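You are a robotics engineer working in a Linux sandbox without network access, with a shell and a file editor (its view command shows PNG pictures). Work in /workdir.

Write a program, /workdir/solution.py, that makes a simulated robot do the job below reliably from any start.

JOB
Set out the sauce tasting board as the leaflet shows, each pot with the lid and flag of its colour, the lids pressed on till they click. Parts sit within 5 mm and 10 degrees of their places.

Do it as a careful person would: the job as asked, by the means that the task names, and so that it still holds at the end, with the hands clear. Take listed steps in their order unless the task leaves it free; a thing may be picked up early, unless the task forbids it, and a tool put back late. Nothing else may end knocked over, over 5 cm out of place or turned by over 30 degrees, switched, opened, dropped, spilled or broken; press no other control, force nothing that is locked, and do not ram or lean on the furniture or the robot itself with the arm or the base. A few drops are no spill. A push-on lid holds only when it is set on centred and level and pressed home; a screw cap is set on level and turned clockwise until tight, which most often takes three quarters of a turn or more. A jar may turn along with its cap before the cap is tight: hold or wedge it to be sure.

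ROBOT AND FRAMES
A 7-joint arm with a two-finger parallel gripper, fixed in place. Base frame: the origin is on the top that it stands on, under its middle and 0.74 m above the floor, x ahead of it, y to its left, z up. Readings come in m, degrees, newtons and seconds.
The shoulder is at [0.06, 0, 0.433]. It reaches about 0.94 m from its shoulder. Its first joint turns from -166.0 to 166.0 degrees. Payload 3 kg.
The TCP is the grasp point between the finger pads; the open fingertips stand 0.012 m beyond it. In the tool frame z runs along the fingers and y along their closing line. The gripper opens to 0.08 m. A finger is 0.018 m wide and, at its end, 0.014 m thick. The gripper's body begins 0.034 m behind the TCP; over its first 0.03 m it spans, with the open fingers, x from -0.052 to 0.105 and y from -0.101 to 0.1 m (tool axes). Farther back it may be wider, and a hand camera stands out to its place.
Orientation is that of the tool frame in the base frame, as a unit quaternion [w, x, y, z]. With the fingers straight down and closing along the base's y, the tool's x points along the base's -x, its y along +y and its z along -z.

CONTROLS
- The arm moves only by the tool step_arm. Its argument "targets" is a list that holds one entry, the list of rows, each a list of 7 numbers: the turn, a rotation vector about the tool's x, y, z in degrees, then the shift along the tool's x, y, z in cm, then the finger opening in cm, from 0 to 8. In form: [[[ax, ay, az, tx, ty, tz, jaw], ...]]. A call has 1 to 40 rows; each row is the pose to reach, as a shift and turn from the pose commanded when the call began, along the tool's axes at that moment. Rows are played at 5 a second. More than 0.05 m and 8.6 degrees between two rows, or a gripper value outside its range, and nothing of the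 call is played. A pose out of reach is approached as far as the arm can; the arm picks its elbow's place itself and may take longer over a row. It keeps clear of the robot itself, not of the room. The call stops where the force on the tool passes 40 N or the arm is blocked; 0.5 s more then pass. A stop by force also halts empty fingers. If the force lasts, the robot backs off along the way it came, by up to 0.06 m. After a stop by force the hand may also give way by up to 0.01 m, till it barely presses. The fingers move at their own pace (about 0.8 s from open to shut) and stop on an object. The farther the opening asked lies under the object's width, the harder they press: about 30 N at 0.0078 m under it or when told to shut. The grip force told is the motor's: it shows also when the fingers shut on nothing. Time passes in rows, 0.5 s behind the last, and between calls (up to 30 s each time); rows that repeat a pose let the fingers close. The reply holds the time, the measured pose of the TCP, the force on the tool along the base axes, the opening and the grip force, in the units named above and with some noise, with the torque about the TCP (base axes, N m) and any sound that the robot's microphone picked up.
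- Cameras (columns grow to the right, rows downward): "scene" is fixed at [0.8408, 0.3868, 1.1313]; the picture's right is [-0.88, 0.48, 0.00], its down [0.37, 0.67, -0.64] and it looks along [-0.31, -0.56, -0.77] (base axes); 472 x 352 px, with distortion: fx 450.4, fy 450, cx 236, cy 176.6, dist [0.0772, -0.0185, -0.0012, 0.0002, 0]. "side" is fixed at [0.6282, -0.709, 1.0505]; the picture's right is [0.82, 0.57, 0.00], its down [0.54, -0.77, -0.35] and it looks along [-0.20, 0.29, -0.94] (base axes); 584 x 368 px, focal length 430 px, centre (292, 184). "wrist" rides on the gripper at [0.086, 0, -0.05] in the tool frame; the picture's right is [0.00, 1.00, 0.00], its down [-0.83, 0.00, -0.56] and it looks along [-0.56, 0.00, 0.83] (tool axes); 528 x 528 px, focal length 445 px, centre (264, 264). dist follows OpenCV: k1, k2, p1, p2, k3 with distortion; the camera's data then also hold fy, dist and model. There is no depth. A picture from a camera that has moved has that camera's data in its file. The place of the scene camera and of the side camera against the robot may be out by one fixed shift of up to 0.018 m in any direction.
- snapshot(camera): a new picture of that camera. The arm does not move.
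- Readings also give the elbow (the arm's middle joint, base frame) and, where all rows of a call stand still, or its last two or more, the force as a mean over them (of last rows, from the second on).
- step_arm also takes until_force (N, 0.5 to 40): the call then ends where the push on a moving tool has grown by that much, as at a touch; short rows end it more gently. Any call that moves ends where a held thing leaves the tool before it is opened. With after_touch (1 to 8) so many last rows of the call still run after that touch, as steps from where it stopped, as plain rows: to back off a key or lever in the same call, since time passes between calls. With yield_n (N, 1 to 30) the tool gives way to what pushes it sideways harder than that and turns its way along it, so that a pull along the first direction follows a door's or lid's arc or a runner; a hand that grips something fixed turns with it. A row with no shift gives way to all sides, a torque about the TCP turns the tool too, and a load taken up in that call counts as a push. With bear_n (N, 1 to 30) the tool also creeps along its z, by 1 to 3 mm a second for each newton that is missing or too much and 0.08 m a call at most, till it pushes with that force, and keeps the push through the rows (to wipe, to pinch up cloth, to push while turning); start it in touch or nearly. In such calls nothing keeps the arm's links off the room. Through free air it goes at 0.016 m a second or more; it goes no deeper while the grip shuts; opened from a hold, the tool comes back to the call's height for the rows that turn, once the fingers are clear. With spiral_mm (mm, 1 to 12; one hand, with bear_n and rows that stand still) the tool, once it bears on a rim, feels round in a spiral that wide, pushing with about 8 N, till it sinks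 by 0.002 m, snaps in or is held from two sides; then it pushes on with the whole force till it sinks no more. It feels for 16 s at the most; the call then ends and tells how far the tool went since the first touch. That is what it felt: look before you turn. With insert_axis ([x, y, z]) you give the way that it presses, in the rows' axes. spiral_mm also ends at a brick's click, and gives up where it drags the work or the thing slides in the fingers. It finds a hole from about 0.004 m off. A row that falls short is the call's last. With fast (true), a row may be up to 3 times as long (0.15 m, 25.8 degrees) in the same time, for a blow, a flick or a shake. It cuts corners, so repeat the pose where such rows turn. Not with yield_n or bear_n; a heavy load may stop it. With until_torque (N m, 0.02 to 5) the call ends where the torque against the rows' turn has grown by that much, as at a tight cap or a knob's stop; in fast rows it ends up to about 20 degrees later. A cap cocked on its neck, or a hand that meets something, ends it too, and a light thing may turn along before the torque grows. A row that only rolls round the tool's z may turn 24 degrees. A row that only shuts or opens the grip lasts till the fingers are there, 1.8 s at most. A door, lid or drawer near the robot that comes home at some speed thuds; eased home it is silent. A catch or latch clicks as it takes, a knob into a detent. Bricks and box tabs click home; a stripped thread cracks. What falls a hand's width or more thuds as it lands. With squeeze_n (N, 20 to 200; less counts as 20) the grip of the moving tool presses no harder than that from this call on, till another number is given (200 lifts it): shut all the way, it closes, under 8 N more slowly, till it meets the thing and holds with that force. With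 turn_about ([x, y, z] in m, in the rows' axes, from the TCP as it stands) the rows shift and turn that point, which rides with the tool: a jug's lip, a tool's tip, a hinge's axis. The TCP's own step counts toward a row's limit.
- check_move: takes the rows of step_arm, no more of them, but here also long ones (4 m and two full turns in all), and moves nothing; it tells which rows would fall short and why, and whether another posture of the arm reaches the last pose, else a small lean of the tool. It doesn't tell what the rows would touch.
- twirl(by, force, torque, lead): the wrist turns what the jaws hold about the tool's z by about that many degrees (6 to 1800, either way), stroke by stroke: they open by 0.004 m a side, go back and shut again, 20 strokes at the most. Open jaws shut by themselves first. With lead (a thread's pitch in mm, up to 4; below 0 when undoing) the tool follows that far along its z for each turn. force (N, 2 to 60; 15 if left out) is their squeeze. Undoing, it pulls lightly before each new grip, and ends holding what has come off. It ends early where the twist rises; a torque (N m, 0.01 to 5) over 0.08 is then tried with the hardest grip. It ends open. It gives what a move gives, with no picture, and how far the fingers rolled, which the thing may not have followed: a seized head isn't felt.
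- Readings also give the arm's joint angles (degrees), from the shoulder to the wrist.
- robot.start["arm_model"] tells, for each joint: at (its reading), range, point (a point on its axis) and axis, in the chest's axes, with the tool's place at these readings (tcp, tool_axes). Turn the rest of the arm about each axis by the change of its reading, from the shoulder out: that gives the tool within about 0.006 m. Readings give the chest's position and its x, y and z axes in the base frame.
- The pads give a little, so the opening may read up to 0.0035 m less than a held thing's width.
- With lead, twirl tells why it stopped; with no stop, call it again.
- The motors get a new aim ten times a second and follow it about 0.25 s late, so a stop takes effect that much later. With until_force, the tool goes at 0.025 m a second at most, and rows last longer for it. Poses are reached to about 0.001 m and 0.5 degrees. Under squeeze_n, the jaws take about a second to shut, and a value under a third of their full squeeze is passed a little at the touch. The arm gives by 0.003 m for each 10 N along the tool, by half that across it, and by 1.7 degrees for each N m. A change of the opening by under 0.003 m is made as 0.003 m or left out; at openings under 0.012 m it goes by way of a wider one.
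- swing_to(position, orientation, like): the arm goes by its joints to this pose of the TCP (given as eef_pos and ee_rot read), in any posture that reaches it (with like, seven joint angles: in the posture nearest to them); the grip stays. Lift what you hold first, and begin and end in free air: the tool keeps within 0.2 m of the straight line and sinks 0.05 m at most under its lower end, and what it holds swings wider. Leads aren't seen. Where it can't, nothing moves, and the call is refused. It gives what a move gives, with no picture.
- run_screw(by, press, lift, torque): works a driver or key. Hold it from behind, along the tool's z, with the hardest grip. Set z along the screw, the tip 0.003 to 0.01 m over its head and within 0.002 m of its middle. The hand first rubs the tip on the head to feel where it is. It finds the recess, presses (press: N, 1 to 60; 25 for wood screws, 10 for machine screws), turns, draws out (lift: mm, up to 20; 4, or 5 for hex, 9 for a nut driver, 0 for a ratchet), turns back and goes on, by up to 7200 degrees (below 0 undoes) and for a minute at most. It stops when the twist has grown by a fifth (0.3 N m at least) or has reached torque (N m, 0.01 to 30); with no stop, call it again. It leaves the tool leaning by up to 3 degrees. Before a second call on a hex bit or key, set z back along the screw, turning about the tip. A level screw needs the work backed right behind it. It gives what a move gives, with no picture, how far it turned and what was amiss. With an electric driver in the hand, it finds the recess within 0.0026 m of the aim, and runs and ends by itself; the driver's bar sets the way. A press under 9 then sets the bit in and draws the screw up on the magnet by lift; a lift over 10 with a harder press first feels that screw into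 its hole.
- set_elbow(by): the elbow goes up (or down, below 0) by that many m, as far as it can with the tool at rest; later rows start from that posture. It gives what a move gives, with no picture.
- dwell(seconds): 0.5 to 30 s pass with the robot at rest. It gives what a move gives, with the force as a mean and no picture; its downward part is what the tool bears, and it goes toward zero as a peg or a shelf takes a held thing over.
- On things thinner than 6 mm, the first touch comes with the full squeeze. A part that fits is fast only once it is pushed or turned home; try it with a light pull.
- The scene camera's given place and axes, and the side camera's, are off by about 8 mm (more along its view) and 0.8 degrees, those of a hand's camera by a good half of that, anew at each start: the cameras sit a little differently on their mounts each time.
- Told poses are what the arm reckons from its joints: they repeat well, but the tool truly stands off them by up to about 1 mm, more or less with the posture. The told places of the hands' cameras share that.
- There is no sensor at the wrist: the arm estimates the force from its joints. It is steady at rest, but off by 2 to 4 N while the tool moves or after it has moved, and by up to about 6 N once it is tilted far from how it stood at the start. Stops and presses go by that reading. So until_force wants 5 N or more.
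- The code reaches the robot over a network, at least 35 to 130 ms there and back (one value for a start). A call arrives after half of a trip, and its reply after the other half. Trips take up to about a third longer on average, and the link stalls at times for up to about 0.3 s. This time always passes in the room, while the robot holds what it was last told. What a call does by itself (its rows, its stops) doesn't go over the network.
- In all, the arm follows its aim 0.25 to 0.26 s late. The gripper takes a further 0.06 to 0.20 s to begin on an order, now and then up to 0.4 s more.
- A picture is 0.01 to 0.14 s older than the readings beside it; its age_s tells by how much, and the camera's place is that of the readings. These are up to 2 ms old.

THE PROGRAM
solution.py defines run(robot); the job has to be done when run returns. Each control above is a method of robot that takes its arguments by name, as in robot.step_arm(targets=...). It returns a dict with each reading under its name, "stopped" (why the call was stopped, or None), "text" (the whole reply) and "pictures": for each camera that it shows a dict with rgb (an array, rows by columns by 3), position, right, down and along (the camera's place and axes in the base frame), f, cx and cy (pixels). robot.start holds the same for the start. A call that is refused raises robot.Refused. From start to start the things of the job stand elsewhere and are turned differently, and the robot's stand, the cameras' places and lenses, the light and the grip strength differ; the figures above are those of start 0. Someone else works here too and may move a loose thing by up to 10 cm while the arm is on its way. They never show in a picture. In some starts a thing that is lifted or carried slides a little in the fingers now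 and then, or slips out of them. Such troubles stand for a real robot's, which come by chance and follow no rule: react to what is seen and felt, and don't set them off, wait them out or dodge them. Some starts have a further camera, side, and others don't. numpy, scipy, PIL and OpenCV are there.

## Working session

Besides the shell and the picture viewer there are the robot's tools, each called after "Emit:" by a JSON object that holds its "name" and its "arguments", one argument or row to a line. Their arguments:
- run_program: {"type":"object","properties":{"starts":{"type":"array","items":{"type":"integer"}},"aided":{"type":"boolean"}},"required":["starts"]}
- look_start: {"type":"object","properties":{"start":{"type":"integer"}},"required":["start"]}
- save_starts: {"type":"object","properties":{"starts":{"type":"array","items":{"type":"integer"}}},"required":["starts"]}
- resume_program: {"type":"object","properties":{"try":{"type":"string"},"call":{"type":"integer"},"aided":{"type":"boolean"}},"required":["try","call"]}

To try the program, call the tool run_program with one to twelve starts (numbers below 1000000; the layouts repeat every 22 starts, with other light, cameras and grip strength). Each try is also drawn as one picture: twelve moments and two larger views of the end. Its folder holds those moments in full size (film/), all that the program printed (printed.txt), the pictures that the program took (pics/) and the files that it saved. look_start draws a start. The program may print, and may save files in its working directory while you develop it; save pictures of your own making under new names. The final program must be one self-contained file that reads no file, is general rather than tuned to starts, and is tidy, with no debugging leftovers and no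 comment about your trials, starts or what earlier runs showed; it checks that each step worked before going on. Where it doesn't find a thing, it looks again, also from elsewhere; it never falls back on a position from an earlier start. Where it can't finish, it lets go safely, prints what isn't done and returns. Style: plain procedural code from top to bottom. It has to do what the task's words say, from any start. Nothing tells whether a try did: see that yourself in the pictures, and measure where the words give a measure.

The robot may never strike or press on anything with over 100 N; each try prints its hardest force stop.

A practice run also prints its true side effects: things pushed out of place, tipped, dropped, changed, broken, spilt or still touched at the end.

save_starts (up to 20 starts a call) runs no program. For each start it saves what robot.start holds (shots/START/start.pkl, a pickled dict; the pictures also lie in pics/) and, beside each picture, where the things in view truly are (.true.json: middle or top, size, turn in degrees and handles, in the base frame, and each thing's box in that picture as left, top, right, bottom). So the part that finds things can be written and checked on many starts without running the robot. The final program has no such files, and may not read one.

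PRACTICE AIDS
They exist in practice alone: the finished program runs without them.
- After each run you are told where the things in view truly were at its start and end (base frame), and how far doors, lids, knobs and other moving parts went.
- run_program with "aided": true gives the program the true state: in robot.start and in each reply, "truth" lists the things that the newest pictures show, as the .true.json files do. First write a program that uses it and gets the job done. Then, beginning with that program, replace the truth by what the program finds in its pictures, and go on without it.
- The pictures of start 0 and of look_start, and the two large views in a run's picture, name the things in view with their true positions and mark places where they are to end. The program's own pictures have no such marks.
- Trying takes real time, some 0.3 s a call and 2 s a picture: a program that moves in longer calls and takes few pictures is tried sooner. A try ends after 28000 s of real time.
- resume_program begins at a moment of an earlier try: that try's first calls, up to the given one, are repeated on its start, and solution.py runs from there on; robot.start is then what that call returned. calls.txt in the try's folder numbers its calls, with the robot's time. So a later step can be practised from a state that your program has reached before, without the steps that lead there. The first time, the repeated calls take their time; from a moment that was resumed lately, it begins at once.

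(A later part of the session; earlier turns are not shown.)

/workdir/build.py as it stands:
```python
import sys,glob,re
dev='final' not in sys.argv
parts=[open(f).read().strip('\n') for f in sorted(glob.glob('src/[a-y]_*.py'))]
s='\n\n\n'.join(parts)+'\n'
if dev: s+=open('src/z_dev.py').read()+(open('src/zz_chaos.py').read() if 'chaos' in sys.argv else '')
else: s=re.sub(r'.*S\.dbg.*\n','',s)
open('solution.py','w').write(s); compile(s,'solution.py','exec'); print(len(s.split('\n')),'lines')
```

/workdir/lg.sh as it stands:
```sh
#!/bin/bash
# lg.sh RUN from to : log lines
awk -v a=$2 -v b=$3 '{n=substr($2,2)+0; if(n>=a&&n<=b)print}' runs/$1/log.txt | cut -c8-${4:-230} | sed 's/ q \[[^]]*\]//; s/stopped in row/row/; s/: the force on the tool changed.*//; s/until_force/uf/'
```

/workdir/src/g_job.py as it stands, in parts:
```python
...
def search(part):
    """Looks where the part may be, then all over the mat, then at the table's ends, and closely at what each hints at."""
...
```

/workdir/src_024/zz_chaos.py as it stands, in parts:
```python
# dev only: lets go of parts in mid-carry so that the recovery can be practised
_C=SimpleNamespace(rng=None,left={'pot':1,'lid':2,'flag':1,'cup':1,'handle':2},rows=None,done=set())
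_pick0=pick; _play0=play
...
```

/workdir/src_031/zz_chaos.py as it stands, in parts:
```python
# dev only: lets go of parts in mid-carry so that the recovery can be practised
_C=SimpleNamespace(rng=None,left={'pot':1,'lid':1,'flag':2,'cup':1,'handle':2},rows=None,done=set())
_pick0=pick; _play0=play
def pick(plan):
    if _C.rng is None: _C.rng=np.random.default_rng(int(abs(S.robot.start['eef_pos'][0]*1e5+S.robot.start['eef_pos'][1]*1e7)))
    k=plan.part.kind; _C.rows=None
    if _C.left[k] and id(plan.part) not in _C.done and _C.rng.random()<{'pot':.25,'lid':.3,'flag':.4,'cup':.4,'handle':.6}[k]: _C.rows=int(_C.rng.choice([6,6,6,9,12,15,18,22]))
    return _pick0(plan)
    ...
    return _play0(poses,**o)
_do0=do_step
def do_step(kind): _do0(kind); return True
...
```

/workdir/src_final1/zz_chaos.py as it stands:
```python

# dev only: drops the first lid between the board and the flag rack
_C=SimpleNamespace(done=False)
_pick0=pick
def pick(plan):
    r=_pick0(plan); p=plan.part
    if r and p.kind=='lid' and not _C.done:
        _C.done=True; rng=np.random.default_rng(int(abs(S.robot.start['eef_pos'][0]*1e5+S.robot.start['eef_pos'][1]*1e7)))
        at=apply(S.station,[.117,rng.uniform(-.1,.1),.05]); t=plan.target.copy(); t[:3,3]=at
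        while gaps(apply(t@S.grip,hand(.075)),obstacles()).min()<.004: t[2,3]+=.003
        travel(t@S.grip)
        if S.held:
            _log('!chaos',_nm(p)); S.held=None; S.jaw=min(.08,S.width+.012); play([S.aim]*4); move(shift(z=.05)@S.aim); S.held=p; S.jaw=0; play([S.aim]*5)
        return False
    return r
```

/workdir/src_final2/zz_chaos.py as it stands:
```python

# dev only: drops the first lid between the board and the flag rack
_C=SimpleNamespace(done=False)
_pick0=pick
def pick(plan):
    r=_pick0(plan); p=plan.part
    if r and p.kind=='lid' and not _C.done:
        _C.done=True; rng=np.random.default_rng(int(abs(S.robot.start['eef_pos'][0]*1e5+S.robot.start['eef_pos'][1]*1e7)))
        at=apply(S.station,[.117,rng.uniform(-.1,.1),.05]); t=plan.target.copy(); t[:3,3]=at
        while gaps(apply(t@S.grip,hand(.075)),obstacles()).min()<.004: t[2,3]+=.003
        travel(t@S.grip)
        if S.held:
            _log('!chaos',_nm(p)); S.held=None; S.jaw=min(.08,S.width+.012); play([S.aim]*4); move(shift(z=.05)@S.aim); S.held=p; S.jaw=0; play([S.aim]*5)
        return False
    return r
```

```bash
cd /workdir && grep -c PARKFLIP runs/031_*/log.txt runs/02[458]_*/log.txt | grep -v ":0" | tr '\n' ' '; echo; ./lg.sh 031_start401 247 286 140 | grep -v "fit "; echo; ./lg.sh 031_start402 432 436 120; echo; ./lg.sh 031_start409 772 780 170
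```

```text
runs/031_start401/log.txt:6 runs/031_start407/log.txt:1 
#247   . step_ 25  [401.9 -264.2 84.7] F [0 -0 1] w70.8  
#249  confirm orange_lid 0.03 at [388 -259 16] tilt 0 err [-1.4 1.0 0.0] ttilt 180 moved [-0.4 0.6 0.0]  UPSIDE
#250  . step_ 15 {'uf': 9} [390.2 -260.3 26.7] F [-0 0 1] w70.8  
#251  . step_ 7 {'squeeze_n': 40} [390.2 -260.3 26.6] F [-0 0 1] w56.9  
#252  . step_ 6  [389.9 -259.6 66.0] F [1 -1 -0] w56.9  
#254   . step_ 23  [424.6 -171.8 106.4] F [-1 1 -1] w56.9  
#255   . step_ 3  [425.4 -169.6 77.1] F [2 2 1] w56.9  
#256  . step_ 18 {'uf': 6} [425.6 -169.5 46.3] F [1 1 -0] w56.9  
#257  . step_ 31  [443.1 -169.5 51.1] F [-0 -0 1] w55.2 !STOP row 20: the held thing left the to
#257  !lose orange_lid
#258  . step_ 7  [443.0 -169.5 51.0] F [-0 -0 1] w68.3  
#259  . step_ 6  [447.3 -169.3 110.8] F [1 -1 1] w68.3  
#261  . step_ 20  [464.3 -95.9 298.7] F [-0 -0 2] w80.0  
#264  . step_ 13  [415.4 -158.8 307.9] F [1 0 0] w80.0  
#267  . step_ 15  [428.8 -244.3 298.9] F [1 0 1] w80.0  
#268 see_board [0.0 -0.2 0.1][-0.0 0.0 0.0] total [-0.0 -0.4 -0.3][0.0 0.1 0.0] 0.83
#268 find_parts 3 lost: []
#268 == PLAN orange_lid PARKFLIP cost 6.2 lean 12,12 
#270   . step_ 20  [412.9 -168.6 85.0] F [1 1 1] w71.0  
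#272  confirm orange_lid 0.14 at [399 -168 16] tilt 0 err [-1.5 0.5 0.0] ttilt 180 moved [-0.5 0.2 0.0]  UPSIDE
#273  . step_ 15 {'uf': 9} [400.3 -168.3 26.2] F [-0 0 -0] w71.0  
#274  . step_ 7 {'squeeze_n': 40} [400.4 -168.3 26.5] F [-1 -0 0] w55.4 STOP row 4: the held 
#275  . step_ 7 {'squeeze_n': 40} [400.4 -168.3 26.5] F [-1 -0 -0] w55.4  
#276  . step_ 6  [400.0 -168.1 66.7] F [0 0 0] w55.4  
#278   . step_ 22  [404.5 -169.4 76.5] F [0 1 -0] w55.4  
#279   . step_ 4  [405.1 -169.2 75.8] F [0 2 -0] w55.4  
#280  . step_ 18 {'uf': 6} [405.0 -169.4 46.3] F [0 2 -0] w55.4  
#281  . step_ 31  [418.6 -169.7 57.6] F [0 1 1] w55.4  
#282  . step_ 13 {'uf': 5} [418.8 -169.2 44.1] F [1 1 2] w55.4 STOP row 10: the force o
#283  . step_ 7  [418.8 -169.2 44.1] F [0 2 1] w70.6  
#284  . step_ 7  [462.8 -169.3 84.2] F [-0 2 -1] w70.6  
#285  !confirm orange_lid -0.57 LOST was at [419 -169 16] tilt 0 err [20.5 -2.2 0.0] ttilt 180  UPSIDE

#432  . step_ 7 {'squeeze_n': 60} [238.7 -40.1 75.5] F [1 -3 4] w13.2  
#433  . step_ 6  [238.1 -40.4 115.8] F [1 -3 0] w13.2  
#435    . step_ 9  [342.2 -107.6 190.8] F [-0 -2 1] w13.2  
#435    !chaos black_handle-
#436    . step_ 4  [342.2 -107.4 190.8] F [-0 -2 2] w25.2  ['heard: thud, thud']

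#772  confirm black_handle+ 0.13 at [441 -79 17] tilt 88 err [0.3 2.1 0.8] ttilt 87 moved [0.2 -0.3 0.2]  
#773  . step_ 14 {'uf': 9} [452.3 -38.4 30.1] F [-2 1 -0] w21.0  
#774  . step_ 11 {'uf': 5} [452.5 -38.7 24.8] F [-3 1 1] w21.0 STOP row 9
#775  . step_ 7 {'squeeze_n': 60} [452.5 -38.7 24.8] F [-3 1 0] w7.0  
#776  . step_ 6  [452.6 -38.9 64.4] F [-2 1 -2] w7.0  
#778    . step_ 21  [441.7 -60.8 142.6] F [-3 -0 0] w0.0 !STOP row 5: the held thing left the tool; the commanded pose is no
#778    !lose black_handle+
#778   !travel failed
#778  !insert black_handle+ pecks -1 
#779  . step_ 7  [441.8 -60.8 142.6] F [-3 -0 0] w13.0  
#780  . step_ 6  [483.9 -59.8 185.6] F [-2 -0 -0] w13.0  
```

```bash
cd /workdir; cat > t79.py <<'E'
import re,glob,sys
for f in sorted(sum((glob.glob(f'runs/{r}_*/log.txt') for r in sys.argv[1:]),[])):
    L=open(f).read().split('\n')
    for i,l in enumerate(L):
        if 'PARKFLIP' in l:
            nm=l.split()[4]; o=[f.split('/')[1][1:].replace('start',''),l.split()[1],l.split()[-1]]; on=False
            for m in L[i+1:i+90]:
                if 'squeeze' in m: on=True
                if not on:
                    if 'confirm' in m: o.append('from'+re.search(r'ttilt (\d+)|$',m).group(0)[5:])
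                    continue
                w=re.search(r'step_ (\d+) +(\{.*\})? *\[(\S+) (\S+) (\S+)\] F (\[.*?\]) w(\S+)',m)
                if w and float(w.group(7))<60 and (w.group(2) or int(w.group(1))>28): o.append(f"{w.group(1)}:z{w.group(5)}w{w.group(7)}"+'L'*('left the' in m)+'S'*('STOP' in m))
                t=re.search(nm+r'.*ttilt (\d+)',m)
                if t: o.append('-> '+t.group(1)); break
            print(*o)
E
python3 t79.py 023 024 031; sed -n '/^def set_jaw/,/^def /p;/^def play/,/^def /p;/^def take_reading/,/^def /p' src/b_motion.py
```

```text
23_15 #113 12,12 from 0 7:z27.5w57.6 18:z46.6w57.6S 31:z57.4w57.6 13:z37.3w57.6 -> 180
23_15 #185 12,12 from 180 7:z26.1w56.5 18:z45.8w56.5 31:z57.0w55.8 13:z36.6w55.8 -> 0
23_17 #140 12,12 from 0 7:z26.1w57.0 29:z75.9w57.0 18:z46.6w57.0 31:z57.1w57.0 13:z37.4w57.0 -> 180
23_17 #155 10,24 from 15 7:z25.2w57.3 18:z46.6w57.3 31:z58.0w56.7 12:z38.4w56.7 -> 180
23_17 #214 12,12 from 180 7:z27.4w55.5 18:z46.5w55.5 31:z57.8w55.5 12:z37.4w55.5 -> 0
23_19 #98 12,12 from 0 7:z26.6w56.9 18:z46.1w56.9 31:z57.2w56.8 13:z39.5w56.8S -> 180
23_19 #115 1,12 from 10 7:z21.4w57.2 18:z46.3w57.2 31:z57.1w57.1 13:z36.9w57.1 -> 162
23_19 #174 12,12 from 180 from 180 7:z26.1w57.5 18:z46.3w57.5 31:z57.1w56.6 13:z37.3w56.6 -> 0
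23_19 #190 12,12 from 180 7:z26.1w57.5 18:z46.3w57.5 31:z57.1w56.6 13:z37.3w56.6 -> 0
23_19 #223 8,24 from 180 from 180 7:z26.2w55.9 18:z46.6w55.1 31:z46.5w50.5LS -> 180
23_19 #238 12,12 from 180 7:z26.2w55.9 18:z46.6w55.1 31:z46.5w50.5LS -> 180
23_19 #261 12,12 from 180 7:z26.3w55.8LS 7:z26.3w55.8 18:z45.9w55.8 31:z57.3w55.8 13:z44.1w55.8S -> 180
23_19 #287 12,12 from 180 7:z26.0w57.4 18:z46.2w56.6 31:z57.7w55.7 13:z36.8w55.7 -> 0
23_6 #97 24,24 from 0 7:z25.5w57.1 18:z46.3w57.1 31:z57.5w56.7 13:z37.1w56.7 -> 180
23_6 #113 12,12 from 0 7:z25.6w56.5 18:z46.0w56.5 31:z57.8w56.5 13:z41.6w56.5S -> 0
23_6 #180 12,12 from 180 7:z27.0w56.9 18:z44.6w56.9 31:z56.0w56.0 13:z36.0w56.0 -> 0
23_6 #212 12,12 from 0 from 0 7:z26.7w56.3 7:z87.2w56.3 14:z74.1w56.3S 10:z72.6w56.3S -> 0
31_401 #245 12,12 from 180 7:z26.6w56.9 18:z46.3w56.9 31:z51.1w55.2LS -> 180
31_401 #268 12,12 from 180 7:z26.5w55.4LS 7:z26.5w55.4 18:z46.3w55.4 31:z57.6w55.4 13:z44.1w55.4S -> 180
31_401 #295 12,12 from 180 7:z26.4w56.7 18:z46.4w56.7 31:z46.6w55.4LS -> 180
31_401 #319 12,12 from 180 7:z26.9w55.4LS 7:z26.9w55.4 18:z46.4w55.4 31:z57.8w55.4 13:z44.6w55.4S -> 180
31_401 #346 12,12 from 180 7:z26.9w56.7 18:z46.4w56.7 31:z41.1w55.2LS -> 180
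31_401 #369 12,12 from 180 7:z25.9w57.5 18:z45.8w57.5 31:z57.5w57.3 13:z37.2w57.3 -> 0
31_407 #271 12,12 from 180 7:z26.4w57.2 18:z46.9w57.2 31:z57.5w57.2 13:z37.8w57.2 -> 0
def take_reading(reply):
    """Notes the tool's pose, a click, and whether the held part has left the fingers."""
    w, x, y, z = reply["ee_rot"]
    S.reply = reply
    S.tool = shift(*reply["eef_pos"])
    S.tool[:3, :3] = Rotation.from_quat([x, y, z, w]).as_matrix()
    S.clicked = S.clicked or bool(re.search(r"heard.*(snap|click)", reply["text"]))
    if S.held and ("left the tool" in reply["text"] or reply["width"] < S.width / 2):
        print(f"The {S.held.colour} {S.held.kind} slipped out of the fingers.")
        lose(S.held)


def lose(part):
def play(poses, **options):
    """Runs the tool through the poses, one a row. False if it was stopped or fell short."""
    while poses:
        count = 1
        while count < min(40, len(poses)) and norm(rotvec(inv(S.aim) @ poses[count])) < 165:
            count += 1
        take_reading(S.robot.step_arm(targets=rows_for(poses[:count]), **options))
        if S.reply["stopped"] or "out of reach" in S.reply["text"]:
            S.aim = S.tool
            return False
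        S.aim, poses = poses[count - 1], poses[count:]
    return True


def in_rows(corners, pace):
def set_jaw(opening, **options):
    S.jaw = min(opening, 0.08)
    if not play([S.aim] * 7, **options):
        play([S.aim] * 7, **options)


# ---------------------------------------------------------------- keeping clear

def solid(frame, x0, x1, y0, y1, z0, z1, rounding=0.0):
```

```bash
cd /workdir; python3 - <<'E'
s=open('src/zz_chaos.py').read()
s=s[:s.index('_do0=do_step')]
s=s.replace("{'pot':.25,'lid':.3,'flag':.4,'cup':.4,'handle':.6}","{'pot':.15,'lid':.15,'flag':.3,'cup':0,'handle':1}").replace("'flag':2,","'flag':1,")
open('src/zz_chaos.py','w').write(s)
E
python3 build.py chaos && python3 -c "import solution"
```

```text
1761 lines
```

Emit:
{"name": "run_program", "arguments": {
  "starts": [412,413,414,415,416,417,418,419],
  "aided": true
}}

```text
start 412: the program ran to its end; ended at 1242 s after 550 calls; force stops 0; side effects: none; picture: runs/032_start412/film.png
truly, at the start (base frame, m): maple sauce pot middle [0.485, -0.72, 0.031], turned -77.0 degrees; yellow flag middle [0.44, -0.326, 0.05], turned 90.0 degrees; ginger sauce pot middle [0.345, -0.685, 0.031], turned 90.0 degrees; orange flag middle [0.44, -0.462, 0.05], turned 90.0 degrees; chilli sauce pot middle [0.524, -0.567, 0.022], turned -84.0 degrees; red flag middle [0.44, -0.258, 0.05], turned 90.0 degrees; herb sauce pot middle [0.236, -0.613, 0.031], turned 92.0 degrees; green flag middle [0.44, -0.394, 0.05], turned 90.0 degrees; celery cup middle [0.102, -0.698, 0.022], turned -95.0 degrees; carrot cup middle [0.375, -0.597, 0.055], turned -28.0 degrees; board handle middle [0.238, -0.12, 0.046], turned 90.0 degrees; board handle middle [0.238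, -0.04, 0.046], turned 90.0 degrees; yellow pot lid middle [0.355, -0.123, 0.016], turned 90.0 degrees; orange pot lid middle [0.48, -0.113, 0.016], turned -1.0 degrees; red pot lid middle [0.367, 0.009, 0.016], turned 5.0 degrees; green pot lid middle [0.495, -0.027, 0.014], turned 71.0 degrees
truly, at the end (base frame, m): maple sauce pot middle [0.317, -0.468, 0.043], turned 135.0 degrees; yellow flag middle [0.268, -0.468, 0.062], turned 90.0 degrees; ginger sauce pot middle [0.317, -0.397, 0.043], turned 143.0 degrees; orange flag middle [0.271, -0.397, 0.062], turned 90.0 degrees; chilli sauce pot middle [0.317, -0.324, 0.043], turned 92.0 degrees; red flag middle [0.271, -0.325, 0.062], turned 90.0 degrees; herb sauce pot middle [0.317, -0.252, 0.043], turned 93.0 degrees; green flag middle [0.271, -0.252, 0.062], turned 90.0 degrees; celery cup middle [0.227, -0.433, 0.067], turned -94.0 degrees; carrot cup middle [0.228, -0.288, 0.067], turned -41.0 degrees; board handle middle [0.275, -0.204, 0.058], turned 90.0 degrees; board handle middle [0.274, -0.516, 0.058], turned -90.0 degrees; yellow pot lid middle [0.317, -0.468, 0.062], turned -162.0 degrees; orange pot lid middle [0.317, -0.397, 0.062], turned -67.0 degrees; red pot lid middle [0.317, -0.324, 0.062], turned -61.0 degrees; green pot lid middle [0.317, -0.252, 0.062], turned -167.0 degrees
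The yellow lid slipped out of the fingers.
The yellow flag slipped out of the fingers.
The black handle slipped out of the fingers.
The board is set out.

start 413: the program ran to its end; ended at 877 s after 455 calls; force stops 0; side effects: none; picture: runs/032_start413/film.png
truly, at the start (base frame, m): maple sauce pot middle [0.393, -0.685, 0.031], turned -87.0 degrees; yellow flag middle [0.49, -0.326, 0.05], turned 90.0 degrees; ginger sauce pot middle [0.451, -0.529, 0.031], turned 98.0 degrees; orange flag middle [0.49, -0.462, 0.05], turned 90.0 degrees; chilli sauce pot middle [0.558, -0.367, 0.026], turned -16.0 degrees; red flag middle [0.49, -0.258, 0.05], turned 90.0 degrees; herb sauce pot middle [0.279, -0.693, 0.031], turned -99.0 degrees; green flag middle [0.49, -0.394, 0.05], turned 90.0 degrees; celery cup middle [0.29, -0.597, 0.055], turned 90.0 degrees; carrot cup middle [0.525, -0.585, 0.055], turned 120.0 degrees; board handle middle [0.288, -0.12, 0.046], turned 90.0 degrees; board handle middle [0.288, -0.04, 0.046], turned 90.0 degrees; yellow pot lid middle [0.386, -0.112, 0.016], turned 177.0 degrees; orange pot lid middle [0.534, -0.177, 0.016], turned -56.0 degrees; red pot lid middle [0.411, 0.031, 0.013], turned 116.0 degrees; green pot lid middle [0.518, 0.012, 0.014], turned -156.0 degrees
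truly, at the end (base frame, m): maple sauce pot middle [0.368, -0.468, 0.043], turned -96.0 degrees; yellow flag middle [0.321, -0.469, 0.062], turned 90.0 degrees; ginger sauce pot middle [0.366, -0.396, 0.043], turned 62.0 degrees; orange flag middle [0.319, -0.396, 0.062], turned 90.0 degrees; chilli sauce pot middle [0.367, -0.325, 0.043], turned 138.0 degrees; red flag middle [0.319, -0.324, 0.062], turned -90.0 degrees; herb sauce pot middle [0.366, -0.252, 0.043], turned -30.0 degrees; green flag middle [0.317, -0.252, 0.062], turned 90.0 degrees; celery cup middle [0.276, -0.432, 0.067], turned 138.0 degrees; carrot cup middle [0.278, -0.288, 0.067], turned 122.0 degrees; board handle middle [0.326, -0.204, 0.058], turned 90.0 degrees; board handle middle [0.325, -0.517, 0.058], turned 90.0 degrees; yellow pot lid middle [0.368, -0.468, 0.062], turned -3.0 degrees; orange pot lid middle [0.366, -0.396, 0.062], turned -115.0 degrees; red pot lid middle [0.367, -0.325, 0.062], turned -27.0 degrees; green pot lid middle [0.366, -0.252, 0.062], turned 61.0 degrees
The green lid slipped out of the fingers.
The yellow flag slipped out of the fingers.
The black handle slipped out of the fingers.
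The black handle slipped out of the fingers.
The board is set out.

start 414: the program ran to its end; ended at 4114 s after 1482 calls; force stops 44, the hardest at 57 N; side effects: none; picture: runs/032_start414/film.png
truly, at the start (base frame, m): maple sauce pot middle [0.41, -0.004, 0.031], turned -137.0 degrees; yellow flag middle [0.39, 0.324, 0.05], turned 90.0 degrees; ginger sauce pot middle [0.236, -0.063, 0.031], turned 74.0 degrees; orange flag middle [0.39, 0.188, 0.05], turned 90.0 degrees; chilli sauce pot middle [0.456, 0.158, 0.026], turned -63.0 degrees; red flag middle [0.39, 0.392, 0.05], turned 90.0 degrees; herb sauce pot middle [0.472, 0.258, 0.022], turned -88.0 degrees; green flag middle [0.39, 0.256, 0.05], turned 90.0 degrees; celery cup middle [0.215, 0.022, 0.055], turned -166.0 degrees; carrot cup middle [0.349, 0.174, 0.055], turned -6.0 degrees; board handle middle [0.188, 0.53, 0.046], turned 90.0 degrees; board handle middle [0.188, 0.61, 0.046], turned 90.0 degrees; yellow pot lid middle [0.32, 0.556, 0.016], turned 1.0 degrees; orange pot lid middle [0.447, 0.438, 0.014], turned 10.0 degrees; red pot lid middle [0.246, 0.682, 0.013], turned 156.0 degrees; green pot lid middle [0.366, 0.678, 0.014], turned 63.0 degrees
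truly, at the end (base frame, m): maple sauce pot middle [0.273, 0.182, 0.043], turned -1.0 degrees; yellow flag middle [0.225, 0.181, 0.062], turned 90.0 degrees; ginger sauce pot middle [0.272, 0.253, 0.043], turned -170.0 degrees; orange flag middle [0.223, 0.253, 0.062], turned 90.0 degrees; chilli sauce pot middle [0.273, 0.325, 0.043], turned -150.0 degrees; red flag middle [0.225, 0.325, 0.062], turned 90.0 degrees; herb sauce pot middle [0.272, 0.398, 0.043], turned 145.0 degrees; green flag middle [0.222, 0.397, 0.062], turned 90.0 degrees; celery cup middle [0.183, 0.218, 0.067], turned -132.0 degrees; carrot cup middle [0.183, 0.361, 0.067], turned -31.0 degrees; board handle middle [0.255, 0.329, 0.062], turned 8.0 degrees; board handle middle [0.23, 0.445, 0.058], turned 91.0 degrees; yellow pot lid middle [0.273, 0.182, 0.062], turned 76.0 degrees; orange pot lid middle [0.272, 0.253, 0.062], turned -111.0 degrees; red pot lid middle [0.273, 0.325, 0.062], turned -21.0 degrees; green pot lid middle [0.272, 0.398, 0.062], turned 59.0 degrees
The yellow pot slipped out of the fingers.
The black handle slipped out of the fingers.
Not done: black handle

start 415: the program ran to its end; ended at 1309 s after 600 calls; force stops 0; side effects: none; picture: runs/032_start415/film.png
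truly, at the start (base frame, m): maple sauce pot middle [0.482, -0.691, 0.031], turned 156.0 degrees; yellow flag middle [0.44, -0.326, 0.05], turned 90.0 degrees; ginger sauce pot middle [0.482, -0.46, 0.031], turned 0.0 degrees; orange flag middle [0.44, -0.462, 0.05], turned 90.0 degrees; chilli sauce pot middle [0.295, -0.574, 0.031], turned 8.0 degrees; red flag middle [0.44, -0.258, 0.05], turned 90.0 degrees; herb sauce pot middle [0.337, -0.649, 0.031], turned 6.0 degrees; green flag middle [0.44, -0.394, 0.05], turned 90.0 degrees; celery cup middle [0.178, -0.665, 0.055], turned -158.0 degrees; carrot cup middle [0.317, -0.738, 0.055], turned -42.0 degrees; board handle middle [0.238, -0.12, 0.046], turned 90.0 degrees; board handle middle [0.238, -0.04, 0.046], turned 90.0 degrees; yellow pot lid middle [0.355, -0.123, 0.016], turned 90.0 degrees; orange pot lid middle [0.483, -0.153, 0.016], turned -71.0 degrees; red pot lid middle [0.503, 0.033, 0.011], turned 106.0 degrees; green pot lid middle [0.453, -0.068, 0.016], turned 14.0 degrees
truly, at the end (base frame, m): maple sauce pot middle [0.317, -0.468, 0.043], turned 150.0 degrees; yellow flag middle [0.27, -0.468, 0.062], turned -90.0 degrees; ginger sauce pot middle [0.317, -0.396, 0.043], turned -46.0 degrees; orange flag middle [0.267, -0.396, 0.062], turned 90.0 degrees; chilli sauce pot middle [0.317, -0.324, 0.043], turned 75.0 degrees; red flag middle [0.267, -0.324, 0.062], turned 90.0 degrees; herb sauce pot middle [0.317, -0.252, 0.043], turned -68.0 degrees; green flag middle [0.269, -0.252, 0.062], turned 90.0 degrees; celery cup middle [0.226, -0.432, 0.067], turned -118.0 degrees; carrot cup middle [0.227, -0.288, 0.067], turned -69.0 degrees; board handle middle [0.274, -0.517, 0.058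], turned -90.0 degrees; board handle middle [0.276, -0.204, 0.058], turned 90.0 degrees; yellow pot lid middle [0.317, -0.468, 0.062], turned 174.0 degrees; orange pot lid middle [0.317, -0.396, 0.062], turned -144.0 degrees; red pot lid middle [0.317, -0.324, 0.062], turned 15.0 degrees; green pot lid middle [0.317, -0.252, 0.062], turned -40.0 degrees
The yellow lid slipped out of the fingers.
The black handle slipped out of the fingers.
The black handle slipped out of the fingers.
The black handle slipped out of the fingers.
The black handle slipped out of the fingers.
The black handle slipped out of the fingers.
The board is set out.

start 416: the program ran to its end; ended at 1114 s after 545 calls; force stops 0; side effects: none; picture: runs/032_start416/film.png
truly, at the start (base frame, m): maple sauce pot middle [0.532, -0.703, 0.031], turned -69.0 degrees; yellow flag middle [0.49, -0.326, 0.05], turned 90.0 degrees; ginger sauce pot middle [0.439, -0.72, 0.031], turned -73.0 degrees; orange flag middle [0.49, -0.462, 0.05], turned 90.0 degrees; chilli sauce pot middle [0.492, -0.534, 0.031], turned 49.0 degrees; red flag middle [0.49, -0.258, 0.05], turned 90.0 degrees; herb sauce pot middle [0.272, -0.577, 0.031], turned 14.0 degrees; green flag middle [0.49, -0.394, 0.05], turned 90.0 degrees; celery cup middle [0.294, -0.785, 0.021], turned -20.0 degrees; carrot cup middle [0.171, -0.682, 0.021], turned 69.0 degrees; board handle middle [0.288, -0.12, 0.046], turned 90.0 degrees; board handle middle [0.288, -0.04, 0.046], turned 90.0 degrees; yellow pot lid middle [0.429, -0.141, 0.016], turned -72.0 degrees; orange pot lid middle [0.526, -0.148, 0.016], turned -81.0 degrees; red pot lid middle [0.405, -0.033, 0.016], turned 90.0 degrees;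 green pot lid middle [0.487, 0.034, 0.013], turned -81.0 degrees
truly, at the end (base frame, m): maple sauce pot middle [0.367, -0.468, 0.043], turned 35.0 degrees; yellow flag middle [0.317, -0.466, 0.062], turned -90.0 degrees; ginger sauce pot middle [0.367, -0.396, 0.043], turned -51.0 degrees; orange flag middle [0.317, -0.396, 0.062], turned 90.0 degrees; chilli sauce pot middle [0.367, -0.325, 0.043], turned 73.0 degrees; red flag middle [0.317, -0.324, 0.062], turned -90.0 degrees; herb sauce pot middle [0.367, -0.252, 0.043], turned 52.0 degrees; green flag middle [0.321, -0.253, 0.062], turned 90.0 degrees; celery cup middle [0.276, -0.433, 0.067], turned 64.0 degrees; carrot cup middle [0.276, -0.288, 0.067], turned 28.0 degrees; board handle middle [0.325, -0.204, 0.058], turned 90.0 degrees; board handle middle [0.325, -0.516, 0.058], turned -90.0 degrees; yellow pot lid middle [0.367, -0.468, 0.062], turned -48.0 degrees; orange pot lid middle [0.367, -0.396, 0.062], turned -153.0 degrees; red pot lid middle [0.367, -0.325, 0.062], turned -122.0 degrees; green pot lid middle [0.367, -0.252, 0.062], turned -74.0 degrees
The yellow lid slipped out of the fingers.
The red flag slipped out of the fingers.
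The black handle slipped out of the fingers.
The black handle slipped out of the fingers.
The board is set out.

start 417: the program ran to its end; ended at 991 s after 466 calls; force stops 0; side effects: none; picture: runs/032_start417/film.png
truly, at the start (base frame, m): maple sauce pot middle [0.433, -0.736, 0.031], turned 60.0 degrees; yellow flag middle [0.49, -0.376, 0.05], turned 90.0 degrees; ginger sauce pot middle [0.315, -0.736, 0.031], turned -11.0 degrees; orange flag middle [0.49, -0.512, 0.05], turned 90.0 degrees; chilli sauce pot middle [0.578, -0.415, 0.022], turned 94.0 degrees; red flag middle [0.49, -0.308, 0.05], turned 90.0 degrees; herb sauce pot middle [0.285, -0.631, 0.031], turned 33.0 degrees; green flag middle [0.49, -0.444, 0.05], turned 90.0 degrees; celery cup middle [0.164, -0.755, 0.021], turned -100.0 degrees; carrot cup middle [0.472, -0.59, 0.055], turned 85.0 degrees; board handle middle [0.288, -0.17, 0.046], turned 90.0 degrees; board handle middle [0.288, -0.09, 0.046], turned 90.0 degrees; yellow pot lid middle [0.551, -0.25, 0.013], turned 87.0 degrees; orange pot lid middle [0.55, -0.144, 0.013], turned 95.0 degrees; red pot lid middle [0.423, -0.187, 0.016], turned -90.0 degrees; green pot lid middle [0.485, -0.037, 0.016], turned -14.0 degrees
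truly, at the end (base frame, m): maple sauce pot middle [0.366, -0.518, 0.043], turned -83.0 degrees; yellow flag middle [0.319, -0.518, 0.062], turned -90.0 degrees; ginger sauce pot middle [0.368, -0.446, 0.043], turned 54.0 degrees; orange flag middle [0.319, -0.447, 0.062], turned 90.0 degrees; chilli sauce pot middle [0.367, -0.374, 0.043], turned -45.0 degrees; red flag middle [0.319, -0.374, 0.062], turned -90.0 degrees; herb sauce pot middle [0.366, -0.303, 0.043], turned 61.0 degrees; green flag middle [0.321, -0.302, 0.062], turned 90.0 degrees; celery cup middle [0.277, -0.482, 0.067], turned 132.0 degrees; carrot cup middle [0.276, -0.339, 0.067], turned -61.0 degrees; board handle middle [0.326, -0.254, 0.058], turned 90.0 degrees; board handle middle [0.324, -0.564, 0.058], turned -90.0 degrees; yellow pot lid middle [0.366, -0.518, 0.062], turned 41.0 degrees; orange pot lid middle [0.368, -0.446, 0.062], turned 53.0 degrees; red pot lid middle [0.367, -0.374, 0.062], turned -150.0 degrees; green pot lid middle [0.366, -0.303, 0.062], turned -9.0 degrees
The orange pot slipped out of the fingers.
The orange pot slipped out of the fingers.
The black handle slipped out of the fingers.
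The board is set out.

start 418: the program ran to its end; ended at 2274 s after 810 calls; force stops 0; side effects: fl flag1 on the floor; picture: runs/032_start418/film.png
truly, at the start (base frame, m): maple sauce pot middle [0.464, -0.655, 0.031], turned 17.0 degrees; yellow flag middle [0.44, -0.326, 0.05], turned 90.0 degrees; ginger sauce pot middle [0.379, -0.736, 0.031], turned 34.0 degrees; orange flag middle [0.44, -0.462, 0.05], turned 90.0 degrees; chilli sauce pot middle [0.505, -0.358, 0.027], turned 142.0 degrees; red flag middle [0.44, -0.258, 0.05], turned 90.0 degrees; herb sauce pot middle [0.345, -0.597, 0.031], turned 90.0 degrees; green flag middle [0.44, -0.394, 0.05], turned 90.0 degrees; celery cup middle [0.18, -0.792, 0.021], turned -160.0 degrees; carrot cup middle [0.209, -0.673, 0.055], turned 3.0 degrees; board handle middle [0.238, -0.12, 0.046], turned 90.0 degrees; board handle middle [0.238, -0.04, 0.046], turned 90.0 degrees; yellow pot lid middle [0.447, -0.154, 0.016], turned -176.0 degrees; orange pot lid middle [0.495, -0.268, 0.014], turned 157.0 degrees; red pot lid middle [0.304, 0.023, 0.015], turned 1.0 degrees; green pot lid middle [0.47, 0.027, 0.013], turned -78.0 degrees
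truly, at the end (base frame, m): maple sauce pot middle [0.316, -0.468, 0.043], turned 13.0 degrees; yellow flag middle [0.27, -0.468, 0.062], turned -90.0 degrees; ginger sauce pot middle [0.317, -0.397, 0.043], turned 35.0 degrees; orange flag middle [0.303, -0.527, -0.738], turned 86.0 degrees; chilli sauce pot middle [0.317, -0.323, 0.043], turned -50.0 degrees; red flag middle [0.267, -0.325, 0.062], turned 90.0 degrees; herb sauce pot middle [0.318, -0.252, 0.043], turned 76.0 degrees; green flag middle [0.27, -0.252, 0.062], turned 90.0 degrees; celery cup middle [0.18, -0.792, 0.021], turned -160.0 degrees; carrot cup middle [0.209, -0.673, 0.055], turned 3.0 degrees; board handle middle [0.238, -0.12, 0.046], turned 90.0 degrees; board handle middle [0.238, -0.04, 0.046], turned 90.0 degrees; yellow pot lid middle [0.316, -0.468, 0.062], turned 116.0 degrees; orange pot lid middle [0.317, -0.397, 0.062], turned -47.0 degrees; red pot lid middle [0.317, -0.323, 0.062], turned -143.0 degrees; green pot lid middle [0.318, -0.252, 0.062], turned -82.0 degrees
The green lid slipped out of the fingers.
The orange flag slipped out of the fingers.
Not done: orange flag, green cup, orange cup, black handle, black handle

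start 419: the program ran to its end; ended at 1222 s after 545 calls; force stops 0; side effects: none; picture: runs/032_start419/film.png
truly, at the start (base frame, m): maple sauce pot middle [0.523, -0.676, 0.022], turned -77.0 degrees; yellow flag middle [0.44, -0.326, 0.05], turned 90.0 degrees; ginger sauce pot middle [0.322, -0.688, 0.031], turned 162.0 degrees; orange flag middle [0.44, -0.462, 0.05], turned 90.0 degrees; chilli sauce pot middle [0.506, -0.508, 0.026], turned 121.0 degrees; red flag middle [0.44, -0.258, 0.05], turned 90.0 degrees; herb sauce pot middle [0.408, -0.604, 0.031], turned -5.0 degrees; green flag middle [0.44, -0.394, 0.05], turned 90.0 degrees; celery cup middle [0.423, -0.529, 0.055], turned -8.0 degrees; carrot cup middle [0.204, -0.663, 0.055], turned -166.0 degrees; board handle middle [0.238, -0.12, 0.046], turned 90.0 degrees; board handle middle [0.238, -0.04, 0.046], turned 90.0 degrees; yellow pot lid middle [0.355, -0.123, 0.016], turned 90.0 degrees; orange pot lid middle [0.506, -0.221, 0.012], turned 36.0 degrees; red pot lid middle [0.403, 0.013, 0.016], turned -109.0 degrees; green pot lid middle [0.485, 0.028, 0.012], turned -1.0 degrees
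truly, at the end (base frame, m): maple sauce pot middle [0.316, -0.468, 0.043], turned -57.0 degrees; yellow flag middle [0.269, -0.468, 0.062], turned 90.0 degrees; ginger sauce pot middle [0.317, -0.396, 0.043], turned -162.0 degrees; orange flag middle [0.269, -0.397, 0.062], turned 90.0 degrees; chilli sauce pot middle [0.317, -0.324, 0.043], turned -50.0 degrees; red flag middle [0.267, -0.325, 0.062], turned 90.0 degrees; herb sauce pot middle [0.317, -0.252, 0.043], turned 94.0 degrees; green flag middle [0.267, -0.252, 0.062], turned 90.0 degrees; celery cup middle [0.227, -0.432, 0.067], turned -29.0 degrees; carrot cup middle [0.227, -0.288, 0.067], turned 138.0 degrees; board handle middle [0.275, -0.516, 0.058], turned 90.0 degrees; board handle middle [0.275, -0.204, 0.058], turned 90.0 degrees; yellow pot lid middle [0.316, -0.468, 0.062], turned 17.0 degrees; orange pot lid middle [0.317, -0.396, 0.062], turned 9.0 degrees; red pot lid middle [0.317, -0.324, 0.062], turned -173.0 degrees; green pot lid middle [0.317, -0.252, 0.062], turned 31.0 degrees
The green lid slipped out of the fingers.
The yellow flag slipped out of the fingers.
The black handle slipped out of the fingers.
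The black handle slipped out of the fingers.
The board is set out.
```

```bash
cd /workdir && python3 build.py final && wc -l solution.py && grep -n '!STOP' runs/032_start414/log.txt | cut -c1-220 | head -20
```

```text
1667 lines
1666 solution.py
557: 904.2 #413  . step_ 31  [355.4 -245.8 305.8] F [-1 2 1] w79.9 q [-17 -15 -23 154 -13 45 -144] !STOP stopped in row 18: the force on the tool passed its limit at 40 N (the readings are from after the stop); the comma
559: 905.6 #416  . step_ 21  [348.4 -247.0 304.5] F [0 2 1] w79.9 q [-18 -16 -21 155 -17 46 -138] !STOP stopped in row 3: the force on the tool passed its limit at 41 N (the readings are from after the stop); the command
561: 907.0 #419  . step_ 19  [343.5 -248.6 303.5] F [0 2 1] w79.9 q [-19 -16 -21 155 -19 46 -139] !STOP stopped in row 3: the force on the tool passed its limit at 45 N (the readings are from after the stop); the command
578: 938.1 #422  . step_ 18  [337.8 -251.7 302.4] F [-1 2 1] w79.9 q [-19 -16 -21 156 -21 46 -138] !STOP stopped in row 3: the force on the tool passed its limit at 44 N (the readings are from after the stop); the comman
580: 939.5 #425  . step_ 21  [330.7 -252.3 301.3] F [0 1 2] w79.9 q [-20 -16 -20 156 -24 47 -135] !STOP stopped in row 3: the force on the tool passed its limit at 44 N (the readings are from after the stop); the command
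582: 940.7 #428  . step_ 21  [323.5 -254.9 301.1] F [0 2 1] w79.9 q [-21 -17 -19 157 -27 47 -134] !STOP stopped in row 2: the force on the tool passed its limit at 45 N (the readings are from after the stop); the command
653:1061.0 #470   . swing   [228.6 -90.2 298.1] F [3 -1 2] w79.9 q [-91 -13 37 160 29 93 -82] !STOP the arm was blocked; the commanded pose is now the measured one 
654:1062.2 #471  . step_ 17  [226.9 -90.5 297.7] F [2 -2 2] w79.9 q [-91 -13 36 160 29 93 -84] !STOP stopped in row 2: the arm was blocked (hand on something outside); the commanded pose is now the measured one 
656:1063.5 #474  . step_ 17  [225.0 -90.6 297.4] F [1 -2 2] w79.9 q [-91 -13 36 160 29 93 -83] !STOP stopped in row 2: the arm was blocked (hand on something outside); the commanded pose is now the measured one 
658:1065.0 #477  . step_ 18  [224.0 -91.1 297.2] F [0 -2 1] w79.9 q [-90 -13 36 160 28 93 -84] !STOP stopped in row 2: the arm was blocked; the commanded pose is now the measured one 
833:1307.7 #541  . step_ 34  [349.9 -249.0 308.3] F [0 4 0] w79.9 q [-14 -17 -26 155 -20 44 -138] !STOP stopped in row 18: the force on the tool passed its limit at 44 N (the readings are from after the stop); the comman
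835:1309.2 #544  . step_ 21  [342.5 -249.4 306.6] F [-1 2 0] w79.9 q [-15 -18 -25 156 -22 45 -134] !STOP stopped in row 3: the force on the tool passed its limit at 42 N (the readings are from after the stop); the comman
837:1310.5 #547  . step_ 22  [336.6 -252.4 305.3] F [1 3 2] w79.9 q [-16 -18 -24 156 -25 45 -133] !STOP stopped in row 3: the force on the tool passed its limit at 51 N (the readings are from after the stop); the command
945:1489.3 #605  . step_ 31  [360.2 -246.9 327.2] F [1 5 -2] w79.6 q [-11 -18 -28 152 -16 49 -141] !STOP stopped in row 18: the force on the tool passed its limit at 40 N (the readings are from after the stop); the comma
947:1490.8 #608  . step_ 21  [352.3 -247.7 325.9] F [-1 2 2] w79.6 q [-12 -19 -26 153 -19 51 -137] !STOP stopped in row 3: the force on the tool passed its limit at 40 N (the readings are from after the stop); the comman
949:1492.2 #611  . step_ 20  [346.9 -250.4 324.8] F [2 7 1] w79.6 q [-13 -19 -26 153 -22 50 -137] !STOP stopped in row 3: the force on the tool passed its limit at 48 N (the readings are from after the stop); the command
986:1558.3 #637  . step_ 20  [378.4 -233.2 335.8] F [0 0 0] w80.1 q [42 -54 -75 143 -46 75 -115] !STOP stopped in row 20: the arm was blocked (forearm on something outside); the commanded pose is now the measured one 
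1062:1646.5 #657  . step_ 30  [353.0 -247.0 302.2] F [2 5 2] w80.1 q [-8 -16 -32 154 -18 46 -141] !STOP stopped in row 17: the force on the tool passed its limit at 48 N (the readings are from after the stop); the comman
1064:1648.0 #660  . step_ 21  [347.8 -246.4 301.7] F [0 0 0] w80.1 q [-10 -16 -30 154 -20 47 -137] !STOP stopped in row 3: the force on the tool passed its limit at 43 N (the readings are from after the stop); the comman
1066:1649.6 #663  . step_ 18  [342.1 -247.9 301.4] F [-1 0 -0] w80.1 q [-17 -16 -23 155 -19 46 -139] !STOP stopped in row 2: the force on the tool passed its limit at 44 N (the readings are from after the stop); the comm
```

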